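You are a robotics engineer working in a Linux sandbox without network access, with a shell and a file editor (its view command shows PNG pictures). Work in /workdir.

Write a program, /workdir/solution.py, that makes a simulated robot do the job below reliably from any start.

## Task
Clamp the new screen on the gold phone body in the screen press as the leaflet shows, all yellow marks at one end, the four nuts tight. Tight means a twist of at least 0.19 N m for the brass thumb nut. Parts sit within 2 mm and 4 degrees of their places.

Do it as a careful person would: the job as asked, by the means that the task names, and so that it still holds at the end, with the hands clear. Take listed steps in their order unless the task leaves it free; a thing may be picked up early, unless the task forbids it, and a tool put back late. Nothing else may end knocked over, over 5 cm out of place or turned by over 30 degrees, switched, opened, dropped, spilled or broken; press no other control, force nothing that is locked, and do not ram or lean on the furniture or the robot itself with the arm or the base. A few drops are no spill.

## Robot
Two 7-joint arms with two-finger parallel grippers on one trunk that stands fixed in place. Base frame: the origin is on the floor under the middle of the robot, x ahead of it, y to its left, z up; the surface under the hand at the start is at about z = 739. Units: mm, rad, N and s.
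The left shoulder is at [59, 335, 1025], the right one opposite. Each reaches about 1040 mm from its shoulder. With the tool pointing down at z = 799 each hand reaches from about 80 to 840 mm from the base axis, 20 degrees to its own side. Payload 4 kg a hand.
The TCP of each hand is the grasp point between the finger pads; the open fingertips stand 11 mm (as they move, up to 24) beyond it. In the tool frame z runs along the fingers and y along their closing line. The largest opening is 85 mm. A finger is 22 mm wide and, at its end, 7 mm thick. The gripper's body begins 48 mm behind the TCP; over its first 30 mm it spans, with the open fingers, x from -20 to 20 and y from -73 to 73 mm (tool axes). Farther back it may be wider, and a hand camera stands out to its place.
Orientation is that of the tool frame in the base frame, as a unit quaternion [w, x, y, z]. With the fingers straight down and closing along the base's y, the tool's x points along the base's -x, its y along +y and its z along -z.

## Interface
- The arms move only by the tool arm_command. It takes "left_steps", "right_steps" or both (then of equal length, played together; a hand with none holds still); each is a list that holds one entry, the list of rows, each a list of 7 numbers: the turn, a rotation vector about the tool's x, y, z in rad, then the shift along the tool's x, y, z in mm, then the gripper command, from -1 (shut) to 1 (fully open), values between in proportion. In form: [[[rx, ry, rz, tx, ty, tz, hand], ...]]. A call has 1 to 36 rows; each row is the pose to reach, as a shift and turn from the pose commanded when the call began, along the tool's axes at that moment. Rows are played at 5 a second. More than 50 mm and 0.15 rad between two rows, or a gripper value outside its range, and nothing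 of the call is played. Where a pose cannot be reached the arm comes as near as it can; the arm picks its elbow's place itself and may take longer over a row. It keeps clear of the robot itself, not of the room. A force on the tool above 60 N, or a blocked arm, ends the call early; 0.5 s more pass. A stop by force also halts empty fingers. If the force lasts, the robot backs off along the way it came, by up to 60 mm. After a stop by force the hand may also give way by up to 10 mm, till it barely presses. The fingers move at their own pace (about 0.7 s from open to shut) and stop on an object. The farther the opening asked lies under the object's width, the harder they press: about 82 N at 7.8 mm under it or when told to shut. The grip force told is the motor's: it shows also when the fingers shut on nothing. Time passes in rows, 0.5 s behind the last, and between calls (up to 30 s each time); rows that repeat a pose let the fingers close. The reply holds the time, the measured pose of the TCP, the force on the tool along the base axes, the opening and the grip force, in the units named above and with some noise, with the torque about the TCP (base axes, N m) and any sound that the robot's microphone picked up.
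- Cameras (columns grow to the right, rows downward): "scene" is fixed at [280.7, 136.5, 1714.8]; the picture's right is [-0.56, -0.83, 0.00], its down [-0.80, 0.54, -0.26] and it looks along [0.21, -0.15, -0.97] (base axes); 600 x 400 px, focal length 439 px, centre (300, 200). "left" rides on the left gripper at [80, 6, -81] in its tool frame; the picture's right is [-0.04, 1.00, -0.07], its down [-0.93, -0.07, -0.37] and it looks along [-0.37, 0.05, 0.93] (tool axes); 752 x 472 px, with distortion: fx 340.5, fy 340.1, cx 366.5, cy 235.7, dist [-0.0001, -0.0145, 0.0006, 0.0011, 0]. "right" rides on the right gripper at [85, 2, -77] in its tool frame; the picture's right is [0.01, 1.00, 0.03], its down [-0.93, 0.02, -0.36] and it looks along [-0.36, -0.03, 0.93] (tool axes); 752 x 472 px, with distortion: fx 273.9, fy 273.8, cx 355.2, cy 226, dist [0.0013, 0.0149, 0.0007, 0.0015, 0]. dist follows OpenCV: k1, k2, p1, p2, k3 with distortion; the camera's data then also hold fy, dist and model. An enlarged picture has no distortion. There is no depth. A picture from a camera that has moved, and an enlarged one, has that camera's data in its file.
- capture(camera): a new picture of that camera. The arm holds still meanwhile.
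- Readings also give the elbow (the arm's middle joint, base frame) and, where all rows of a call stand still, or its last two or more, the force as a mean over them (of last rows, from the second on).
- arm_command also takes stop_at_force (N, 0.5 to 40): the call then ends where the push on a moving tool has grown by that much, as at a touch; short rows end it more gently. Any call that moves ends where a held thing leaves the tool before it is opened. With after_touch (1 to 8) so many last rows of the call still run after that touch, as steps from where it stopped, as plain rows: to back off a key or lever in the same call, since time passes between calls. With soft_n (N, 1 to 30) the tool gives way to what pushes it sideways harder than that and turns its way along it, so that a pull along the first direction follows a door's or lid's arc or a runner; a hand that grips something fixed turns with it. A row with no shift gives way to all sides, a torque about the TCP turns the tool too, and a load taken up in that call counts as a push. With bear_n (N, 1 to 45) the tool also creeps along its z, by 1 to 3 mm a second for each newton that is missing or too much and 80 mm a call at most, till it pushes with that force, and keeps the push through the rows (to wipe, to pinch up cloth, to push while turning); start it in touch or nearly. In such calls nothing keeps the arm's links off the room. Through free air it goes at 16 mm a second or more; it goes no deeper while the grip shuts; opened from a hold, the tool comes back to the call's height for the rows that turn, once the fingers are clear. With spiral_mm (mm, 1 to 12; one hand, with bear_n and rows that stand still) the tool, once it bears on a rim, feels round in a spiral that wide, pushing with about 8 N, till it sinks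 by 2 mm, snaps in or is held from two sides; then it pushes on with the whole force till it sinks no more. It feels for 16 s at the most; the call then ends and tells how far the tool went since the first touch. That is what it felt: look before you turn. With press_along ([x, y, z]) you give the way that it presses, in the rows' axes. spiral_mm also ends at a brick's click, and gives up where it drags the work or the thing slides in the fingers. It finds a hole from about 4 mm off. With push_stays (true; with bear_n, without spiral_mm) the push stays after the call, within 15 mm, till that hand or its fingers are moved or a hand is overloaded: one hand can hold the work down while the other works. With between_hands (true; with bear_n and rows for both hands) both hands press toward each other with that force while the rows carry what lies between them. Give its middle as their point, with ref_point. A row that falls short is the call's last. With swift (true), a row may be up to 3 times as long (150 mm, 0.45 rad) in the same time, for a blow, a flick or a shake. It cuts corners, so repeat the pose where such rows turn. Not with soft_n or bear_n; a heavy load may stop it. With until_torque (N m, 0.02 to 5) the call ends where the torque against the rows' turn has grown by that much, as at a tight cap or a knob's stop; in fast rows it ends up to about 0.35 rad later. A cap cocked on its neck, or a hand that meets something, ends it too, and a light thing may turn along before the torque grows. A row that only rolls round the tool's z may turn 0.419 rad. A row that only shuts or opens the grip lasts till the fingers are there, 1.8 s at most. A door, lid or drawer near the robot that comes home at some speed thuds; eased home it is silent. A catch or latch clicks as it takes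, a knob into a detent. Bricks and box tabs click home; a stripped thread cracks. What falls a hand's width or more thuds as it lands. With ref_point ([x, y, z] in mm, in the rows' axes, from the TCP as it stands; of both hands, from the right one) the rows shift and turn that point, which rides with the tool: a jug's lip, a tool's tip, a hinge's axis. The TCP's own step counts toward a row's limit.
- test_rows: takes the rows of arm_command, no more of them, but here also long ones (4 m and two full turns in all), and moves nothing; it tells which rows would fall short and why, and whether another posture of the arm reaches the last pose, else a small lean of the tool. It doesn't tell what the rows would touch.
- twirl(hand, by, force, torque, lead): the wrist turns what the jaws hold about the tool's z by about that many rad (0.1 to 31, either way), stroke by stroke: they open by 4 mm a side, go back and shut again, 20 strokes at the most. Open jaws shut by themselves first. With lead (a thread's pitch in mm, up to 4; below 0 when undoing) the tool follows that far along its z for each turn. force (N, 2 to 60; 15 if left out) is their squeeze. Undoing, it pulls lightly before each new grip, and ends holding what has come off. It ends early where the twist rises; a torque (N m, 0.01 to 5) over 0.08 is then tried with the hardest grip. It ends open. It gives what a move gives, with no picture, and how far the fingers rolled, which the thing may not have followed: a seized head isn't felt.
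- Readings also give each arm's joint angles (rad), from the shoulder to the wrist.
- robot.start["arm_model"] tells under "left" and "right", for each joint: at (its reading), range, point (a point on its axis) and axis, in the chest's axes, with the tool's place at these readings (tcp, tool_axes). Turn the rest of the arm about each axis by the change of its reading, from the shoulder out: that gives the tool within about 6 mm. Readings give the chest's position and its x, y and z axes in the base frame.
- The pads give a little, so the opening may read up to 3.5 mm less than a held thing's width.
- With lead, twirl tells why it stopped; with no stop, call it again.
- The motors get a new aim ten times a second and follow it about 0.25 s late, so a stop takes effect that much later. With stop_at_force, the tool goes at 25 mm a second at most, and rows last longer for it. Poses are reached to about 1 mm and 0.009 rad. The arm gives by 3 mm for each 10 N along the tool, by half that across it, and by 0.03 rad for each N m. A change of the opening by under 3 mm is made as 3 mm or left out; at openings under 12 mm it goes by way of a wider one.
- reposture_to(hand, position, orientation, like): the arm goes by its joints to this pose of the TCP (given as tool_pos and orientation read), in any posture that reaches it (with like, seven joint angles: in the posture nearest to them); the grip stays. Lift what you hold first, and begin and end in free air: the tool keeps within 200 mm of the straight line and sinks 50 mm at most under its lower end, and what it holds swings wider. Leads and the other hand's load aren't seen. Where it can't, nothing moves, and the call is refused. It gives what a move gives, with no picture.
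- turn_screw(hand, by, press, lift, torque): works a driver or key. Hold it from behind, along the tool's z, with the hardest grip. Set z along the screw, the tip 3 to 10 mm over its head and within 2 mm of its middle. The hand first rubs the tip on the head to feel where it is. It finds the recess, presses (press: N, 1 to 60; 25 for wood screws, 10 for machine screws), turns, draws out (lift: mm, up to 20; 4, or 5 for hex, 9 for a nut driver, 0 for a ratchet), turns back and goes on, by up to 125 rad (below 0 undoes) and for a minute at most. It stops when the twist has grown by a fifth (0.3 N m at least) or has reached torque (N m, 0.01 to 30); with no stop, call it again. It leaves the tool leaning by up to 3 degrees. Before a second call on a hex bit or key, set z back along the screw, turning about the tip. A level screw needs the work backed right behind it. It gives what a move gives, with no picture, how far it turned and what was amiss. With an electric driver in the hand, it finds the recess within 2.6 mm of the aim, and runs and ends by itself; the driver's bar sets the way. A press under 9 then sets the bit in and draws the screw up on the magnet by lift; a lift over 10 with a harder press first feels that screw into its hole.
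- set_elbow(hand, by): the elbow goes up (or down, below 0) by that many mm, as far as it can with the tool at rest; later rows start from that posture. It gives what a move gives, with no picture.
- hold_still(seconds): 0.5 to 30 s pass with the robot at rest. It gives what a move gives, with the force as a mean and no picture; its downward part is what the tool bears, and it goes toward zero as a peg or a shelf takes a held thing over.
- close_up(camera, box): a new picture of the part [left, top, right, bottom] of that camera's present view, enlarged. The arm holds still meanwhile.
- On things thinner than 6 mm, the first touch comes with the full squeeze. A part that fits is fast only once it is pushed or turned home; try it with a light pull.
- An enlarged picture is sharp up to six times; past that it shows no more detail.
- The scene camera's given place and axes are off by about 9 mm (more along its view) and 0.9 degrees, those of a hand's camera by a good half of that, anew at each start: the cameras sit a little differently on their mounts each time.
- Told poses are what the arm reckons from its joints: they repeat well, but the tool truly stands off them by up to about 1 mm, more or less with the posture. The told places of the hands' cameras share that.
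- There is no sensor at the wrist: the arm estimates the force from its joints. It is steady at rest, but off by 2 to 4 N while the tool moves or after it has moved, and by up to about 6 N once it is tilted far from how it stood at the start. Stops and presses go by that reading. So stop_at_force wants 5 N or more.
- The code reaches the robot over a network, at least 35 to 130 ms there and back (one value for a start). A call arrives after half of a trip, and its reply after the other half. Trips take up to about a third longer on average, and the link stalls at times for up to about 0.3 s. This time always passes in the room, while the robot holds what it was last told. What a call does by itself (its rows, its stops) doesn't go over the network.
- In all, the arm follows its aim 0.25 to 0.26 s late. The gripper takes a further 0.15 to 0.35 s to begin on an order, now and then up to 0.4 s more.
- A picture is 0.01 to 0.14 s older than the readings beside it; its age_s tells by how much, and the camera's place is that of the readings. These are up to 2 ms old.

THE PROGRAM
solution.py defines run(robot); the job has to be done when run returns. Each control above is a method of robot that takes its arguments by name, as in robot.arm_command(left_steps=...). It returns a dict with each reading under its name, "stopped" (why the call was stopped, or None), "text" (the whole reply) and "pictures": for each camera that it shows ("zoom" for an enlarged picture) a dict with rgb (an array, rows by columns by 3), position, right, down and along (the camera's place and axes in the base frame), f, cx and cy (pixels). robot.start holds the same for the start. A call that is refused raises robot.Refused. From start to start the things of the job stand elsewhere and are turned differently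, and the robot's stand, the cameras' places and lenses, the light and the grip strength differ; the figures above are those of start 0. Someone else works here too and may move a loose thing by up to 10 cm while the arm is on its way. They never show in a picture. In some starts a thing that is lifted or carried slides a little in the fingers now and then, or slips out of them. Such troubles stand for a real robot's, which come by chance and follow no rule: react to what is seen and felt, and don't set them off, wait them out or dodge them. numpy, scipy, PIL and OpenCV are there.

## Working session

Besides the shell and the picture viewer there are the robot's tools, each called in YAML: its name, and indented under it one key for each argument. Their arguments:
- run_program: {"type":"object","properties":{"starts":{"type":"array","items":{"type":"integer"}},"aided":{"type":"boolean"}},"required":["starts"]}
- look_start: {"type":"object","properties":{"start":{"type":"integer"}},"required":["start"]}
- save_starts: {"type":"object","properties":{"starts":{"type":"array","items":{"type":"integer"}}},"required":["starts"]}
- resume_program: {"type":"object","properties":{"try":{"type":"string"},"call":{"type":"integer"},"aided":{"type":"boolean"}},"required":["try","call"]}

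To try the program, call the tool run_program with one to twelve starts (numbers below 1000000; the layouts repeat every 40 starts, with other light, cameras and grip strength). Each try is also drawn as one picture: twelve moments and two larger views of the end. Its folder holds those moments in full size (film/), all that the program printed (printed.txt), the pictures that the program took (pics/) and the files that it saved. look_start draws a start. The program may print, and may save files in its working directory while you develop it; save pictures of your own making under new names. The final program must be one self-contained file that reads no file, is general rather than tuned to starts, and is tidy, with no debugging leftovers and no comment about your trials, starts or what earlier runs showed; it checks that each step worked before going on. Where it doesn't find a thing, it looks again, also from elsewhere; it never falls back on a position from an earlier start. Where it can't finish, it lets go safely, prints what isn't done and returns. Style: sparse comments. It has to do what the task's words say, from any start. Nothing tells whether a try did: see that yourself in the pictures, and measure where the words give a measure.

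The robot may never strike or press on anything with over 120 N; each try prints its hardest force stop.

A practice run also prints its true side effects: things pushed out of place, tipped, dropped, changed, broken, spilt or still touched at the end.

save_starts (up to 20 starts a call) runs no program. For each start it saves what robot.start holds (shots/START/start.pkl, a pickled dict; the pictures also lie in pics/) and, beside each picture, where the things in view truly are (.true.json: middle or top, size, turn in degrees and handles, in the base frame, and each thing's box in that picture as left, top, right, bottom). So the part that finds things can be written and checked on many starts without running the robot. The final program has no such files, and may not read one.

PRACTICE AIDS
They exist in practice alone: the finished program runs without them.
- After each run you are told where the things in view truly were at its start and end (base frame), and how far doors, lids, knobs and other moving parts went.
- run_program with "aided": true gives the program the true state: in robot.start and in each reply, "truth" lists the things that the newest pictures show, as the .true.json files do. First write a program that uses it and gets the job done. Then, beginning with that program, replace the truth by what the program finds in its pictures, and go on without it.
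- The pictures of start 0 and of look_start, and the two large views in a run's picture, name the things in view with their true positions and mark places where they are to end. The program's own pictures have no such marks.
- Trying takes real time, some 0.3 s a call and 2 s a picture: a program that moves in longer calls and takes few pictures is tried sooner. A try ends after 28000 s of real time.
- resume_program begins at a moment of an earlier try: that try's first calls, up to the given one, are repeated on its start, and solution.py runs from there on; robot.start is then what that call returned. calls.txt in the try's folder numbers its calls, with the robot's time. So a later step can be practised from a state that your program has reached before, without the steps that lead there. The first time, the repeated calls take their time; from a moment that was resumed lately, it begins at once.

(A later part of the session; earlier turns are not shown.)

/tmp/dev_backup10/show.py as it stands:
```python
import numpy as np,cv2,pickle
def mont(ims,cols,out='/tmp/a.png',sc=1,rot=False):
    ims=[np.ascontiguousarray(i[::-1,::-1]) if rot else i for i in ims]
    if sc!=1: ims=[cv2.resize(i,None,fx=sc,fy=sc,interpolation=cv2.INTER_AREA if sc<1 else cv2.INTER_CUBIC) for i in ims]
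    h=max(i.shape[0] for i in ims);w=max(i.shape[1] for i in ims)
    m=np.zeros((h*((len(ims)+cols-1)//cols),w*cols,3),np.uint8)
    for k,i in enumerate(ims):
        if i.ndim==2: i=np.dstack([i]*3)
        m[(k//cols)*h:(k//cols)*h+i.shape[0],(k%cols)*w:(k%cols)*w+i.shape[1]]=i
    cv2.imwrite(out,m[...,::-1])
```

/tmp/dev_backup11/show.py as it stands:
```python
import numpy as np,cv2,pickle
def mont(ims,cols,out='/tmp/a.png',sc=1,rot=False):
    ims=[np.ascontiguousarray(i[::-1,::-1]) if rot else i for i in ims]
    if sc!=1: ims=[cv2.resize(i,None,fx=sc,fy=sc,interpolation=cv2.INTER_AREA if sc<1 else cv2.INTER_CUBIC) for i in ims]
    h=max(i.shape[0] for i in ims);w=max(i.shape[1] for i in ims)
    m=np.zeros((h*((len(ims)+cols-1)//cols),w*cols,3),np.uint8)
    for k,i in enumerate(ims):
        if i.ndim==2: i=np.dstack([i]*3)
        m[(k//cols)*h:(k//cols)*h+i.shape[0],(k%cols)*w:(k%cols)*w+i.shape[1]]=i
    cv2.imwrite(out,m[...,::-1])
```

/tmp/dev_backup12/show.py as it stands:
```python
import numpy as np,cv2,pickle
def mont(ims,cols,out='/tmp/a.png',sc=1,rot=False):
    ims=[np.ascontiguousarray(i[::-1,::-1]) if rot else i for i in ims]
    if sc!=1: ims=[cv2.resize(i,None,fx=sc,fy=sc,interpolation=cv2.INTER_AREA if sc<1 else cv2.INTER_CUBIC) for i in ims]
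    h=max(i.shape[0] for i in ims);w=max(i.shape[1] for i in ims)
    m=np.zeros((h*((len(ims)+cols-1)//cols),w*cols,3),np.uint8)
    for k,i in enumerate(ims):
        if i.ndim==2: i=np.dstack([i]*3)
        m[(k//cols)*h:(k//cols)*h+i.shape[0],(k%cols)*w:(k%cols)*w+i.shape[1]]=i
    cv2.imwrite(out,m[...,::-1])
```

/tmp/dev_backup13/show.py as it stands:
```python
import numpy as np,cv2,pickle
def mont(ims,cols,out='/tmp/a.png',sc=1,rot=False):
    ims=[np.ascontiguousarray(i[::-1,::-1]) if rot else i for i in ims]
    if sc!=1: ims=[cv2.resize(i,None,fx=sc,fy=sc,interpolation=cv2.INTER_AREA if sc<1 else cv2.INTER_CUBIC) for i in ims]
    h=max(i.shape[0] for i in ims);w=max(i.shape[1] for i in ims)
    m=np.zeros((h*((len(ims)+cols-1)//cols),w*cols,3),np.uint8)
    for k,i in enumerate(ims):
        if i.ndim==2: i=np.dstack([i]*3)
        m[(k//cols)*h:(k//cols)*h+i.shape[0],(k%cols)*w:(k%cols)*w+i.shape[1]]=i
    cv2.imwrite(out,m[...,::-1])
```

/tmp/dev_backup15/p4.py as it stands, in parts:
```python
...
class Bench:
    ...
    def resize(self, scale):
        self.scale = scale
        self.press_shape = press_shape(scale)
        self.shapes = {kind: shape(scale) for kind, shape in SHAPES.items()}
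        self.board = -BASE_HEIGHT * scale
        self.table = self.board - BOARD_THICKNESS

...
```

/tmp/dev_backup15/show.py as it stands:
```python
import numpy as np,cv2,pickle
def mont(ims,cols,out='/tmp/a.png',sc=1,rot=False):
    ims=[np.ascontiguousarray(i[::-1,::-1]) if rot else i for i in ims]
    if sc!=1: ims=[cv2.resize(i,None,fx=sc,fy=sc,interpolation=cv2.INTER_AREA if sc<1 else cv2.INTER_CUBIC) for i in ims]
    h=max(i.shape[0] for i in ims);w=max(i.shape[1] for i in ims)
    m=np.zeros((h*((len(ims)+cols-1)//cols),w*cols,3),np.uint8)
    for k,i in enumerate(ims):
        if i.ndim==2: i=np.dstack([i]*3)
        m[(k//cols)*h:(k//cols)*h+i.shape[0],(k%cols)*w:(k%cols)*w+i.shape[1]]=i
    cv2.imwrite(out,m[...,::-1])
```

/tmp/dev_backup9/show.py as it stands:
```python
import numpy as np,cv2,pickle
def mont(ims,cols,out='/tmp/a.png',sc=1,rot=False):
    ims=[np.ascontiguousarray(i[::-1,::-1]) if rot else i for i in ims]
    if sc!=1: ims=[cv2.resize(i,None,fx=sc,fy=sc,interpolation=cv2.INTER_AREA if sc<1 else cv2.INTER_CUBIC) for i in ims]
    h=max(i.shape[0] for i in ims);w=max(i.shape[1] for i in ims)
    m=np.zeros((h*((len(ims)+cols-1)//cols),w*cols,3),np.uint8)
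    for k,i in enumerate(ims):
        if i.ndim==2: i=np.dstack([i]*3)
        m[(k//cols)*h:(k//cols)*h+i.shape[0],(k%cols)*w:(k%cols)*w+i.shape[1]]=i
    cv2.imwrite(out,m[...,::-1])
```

View /workdir/runs/066_start750037/film.png

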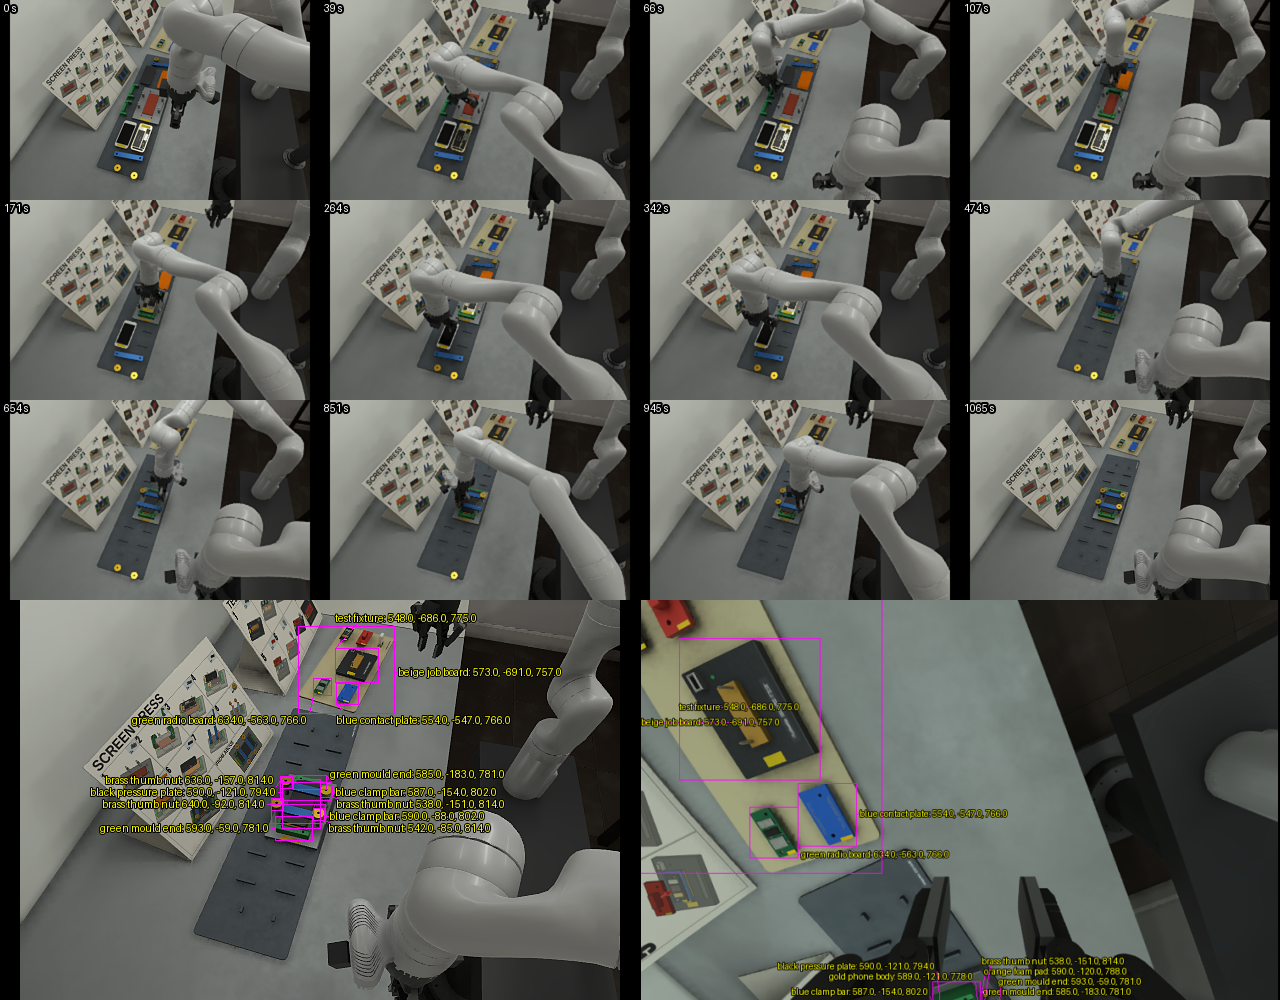

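```bash
cd /workdir && python - <<'E'
import sys,glob,cv2,numpy as np,os
sys.path.insert(0,'dev')
from show import mont
ims=[]
for s in (640000,650001,660006,670008,740033):
    fs=sorted(glob.glob('runs/066_start%d/pics/*.png'%s))
    fs=[f for f in fs if 100<=int(os.path.basename(f)[:3])][:14]
    for f in fs:
        im=cv2.resize(cv2.imread(f)[...,::-1],(250,157),interpolation=cv2.INTER_AREA).copy()
        cv2.putText(im,'%d %s'%(s,os.path.basename(f)[:3]),(3,14),0,0.5,(255,0,255),2)
        ims.append(im)
mont(ims,7,'/tmp/a.png')
E
```

```text
(no output)
```

View /tmp/a.png

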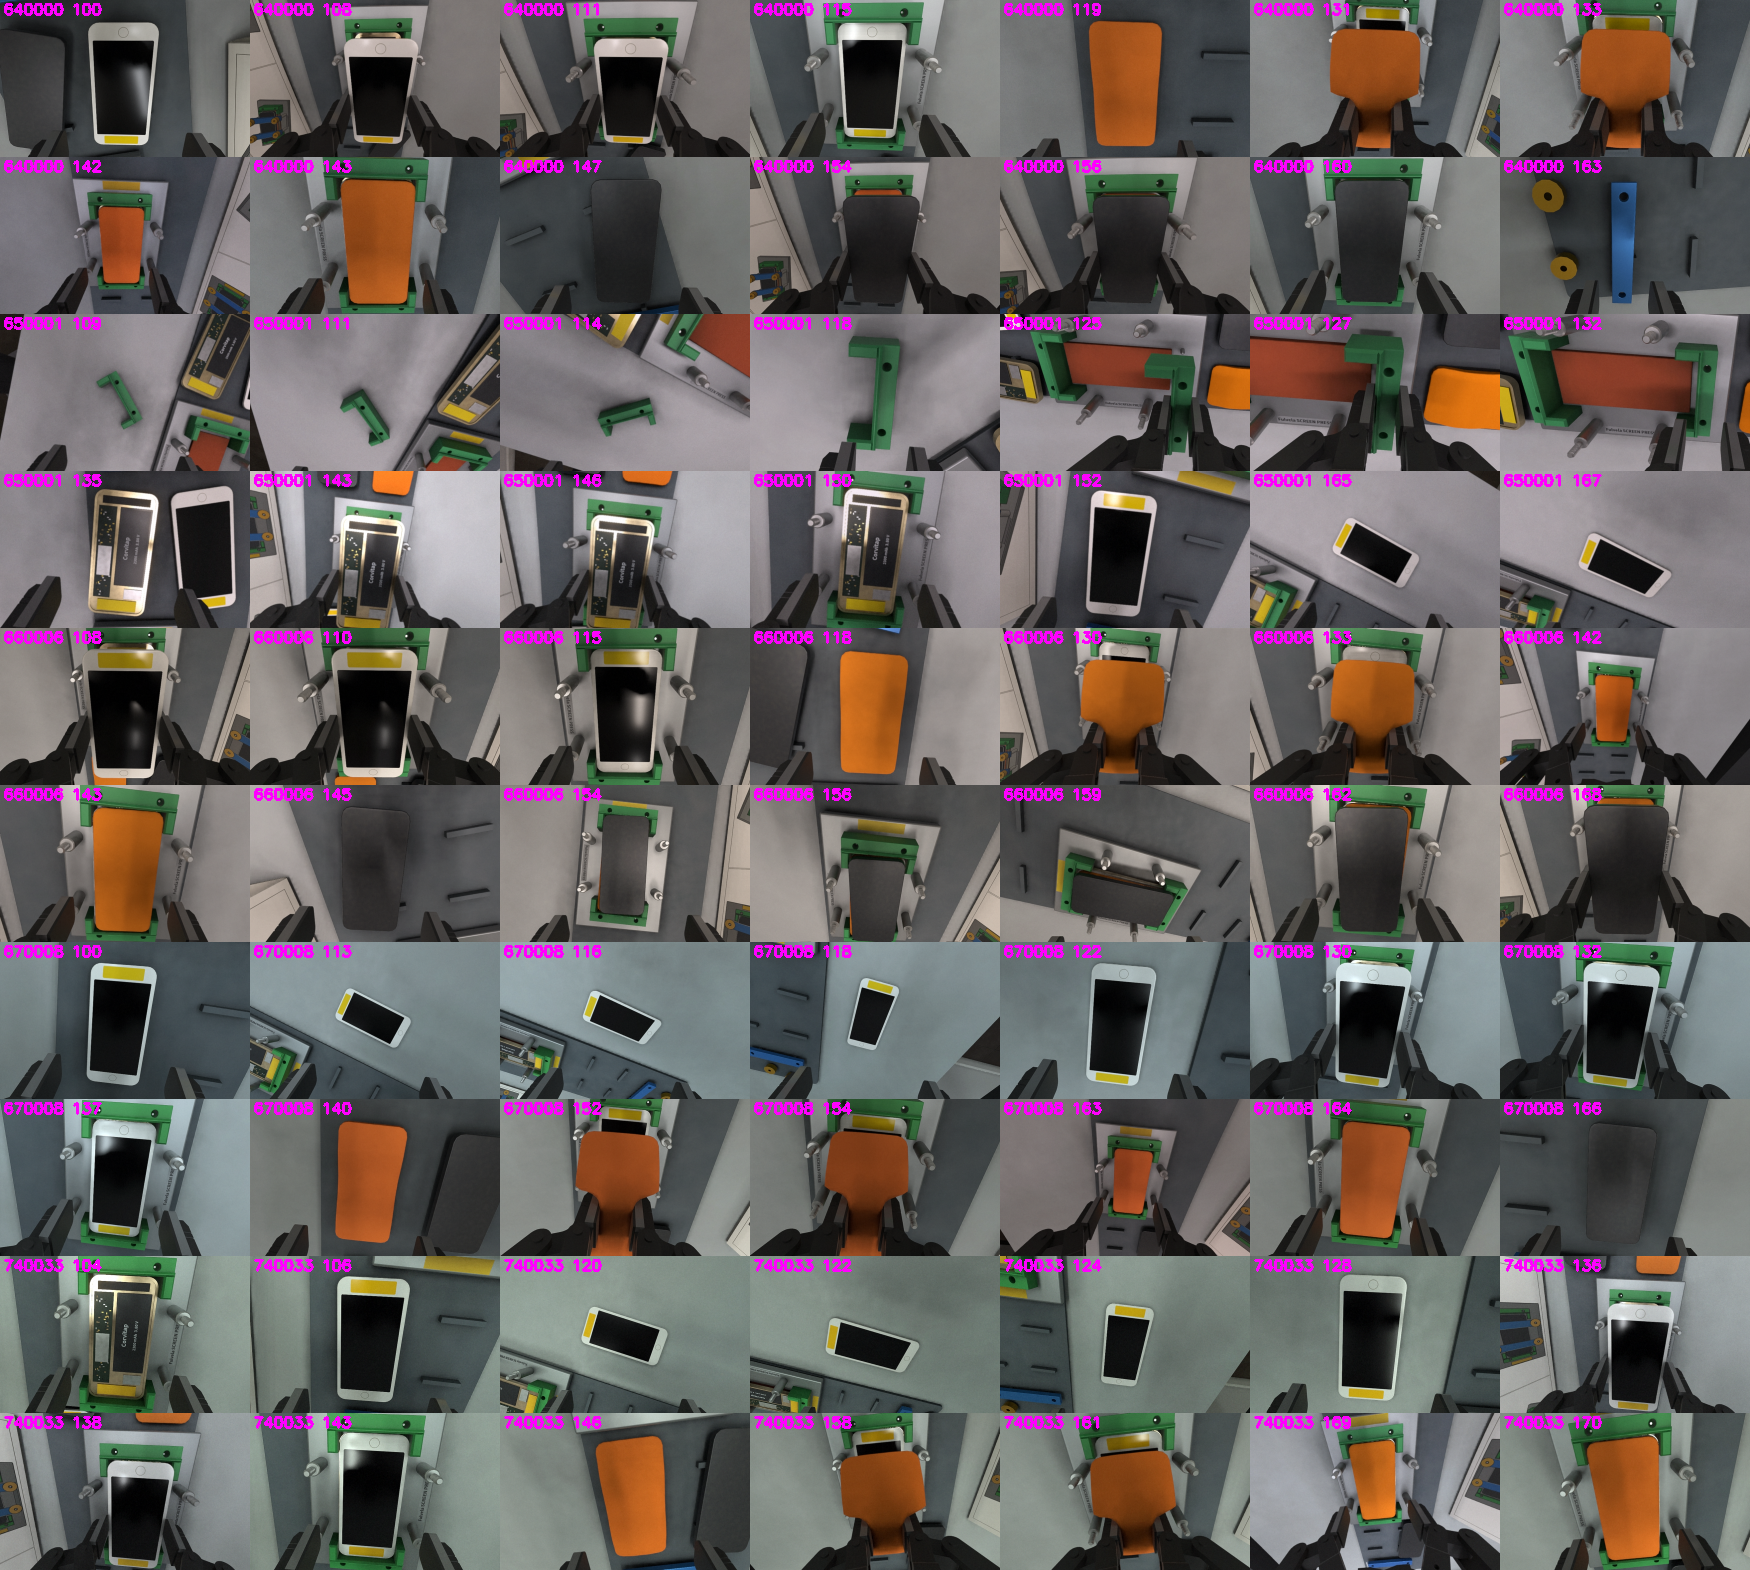

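```bash
cd /workdir && cmp solution.py runs/066_start640000/solution.py && echo "same as tested"; grep -nE "#" solution.py | cut -c1-130; grep -n "print(" solution.py | cut -c1-130; cat runs/066_*/printed.txt | sort | uniq -c; grep -l slipped runs/066_*/printed.txt | wc -l
```

```text
same as tested
27:# ---------------------------------------------------------------- geometry
127:# ------------------------------------------------------------------ shapes
129:# The way that the logarithm of a colour changes across an edge, going inward.
323:# ------------------------------------------------------------------ vision
403:        # The rim of a plain top is the first edge on the way out.
571:# ------------------------------------------------------------------- hands
783:# ------------------------------------------------------------------- bench
785:# Where the parts go, in the leaflet's order: kind, x, y, z, yaw, and how far
786:# above that seat a part first meets the press.
1163:# ---------------------------------------------------------------- planning
1165:# Ways to hold a part: x, y and yaw of the pinch, width, depth of the fingertips, cost.
1357:# --------------------------------------------------------------------- job
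1565:            # The arm gives outward as it bears down.
651:                    print(f"While unwinding the {self.side} arm: {refusal}")
916:            print(trouble)
1403:                print(f"Trying the {seat.kind} again: {trouble}")
1634:                    print(f"While laying a part down: {trouble}")
1726:        print(f"Not done, as {reason}. Still to fit: {left}.")
1732:            print(f"The {hand.side} hand is not clear, as {reason}.")
      2 Trying the bar again: it slipped out of the fingers
      1 Trying the body again: it slipped out of the fingers
      1 Trying the nut again: it lies differently
      3 Trying the nut again: it slipped out of the fingers
      1 Trying the nut again: the fingers did not get hold
      2 Trying the nut again: the thread did not take it
      1 Trying the plate again: it slipped out of the fingers
      4 Trying the screen again: it slipped out of the fingers
4
```

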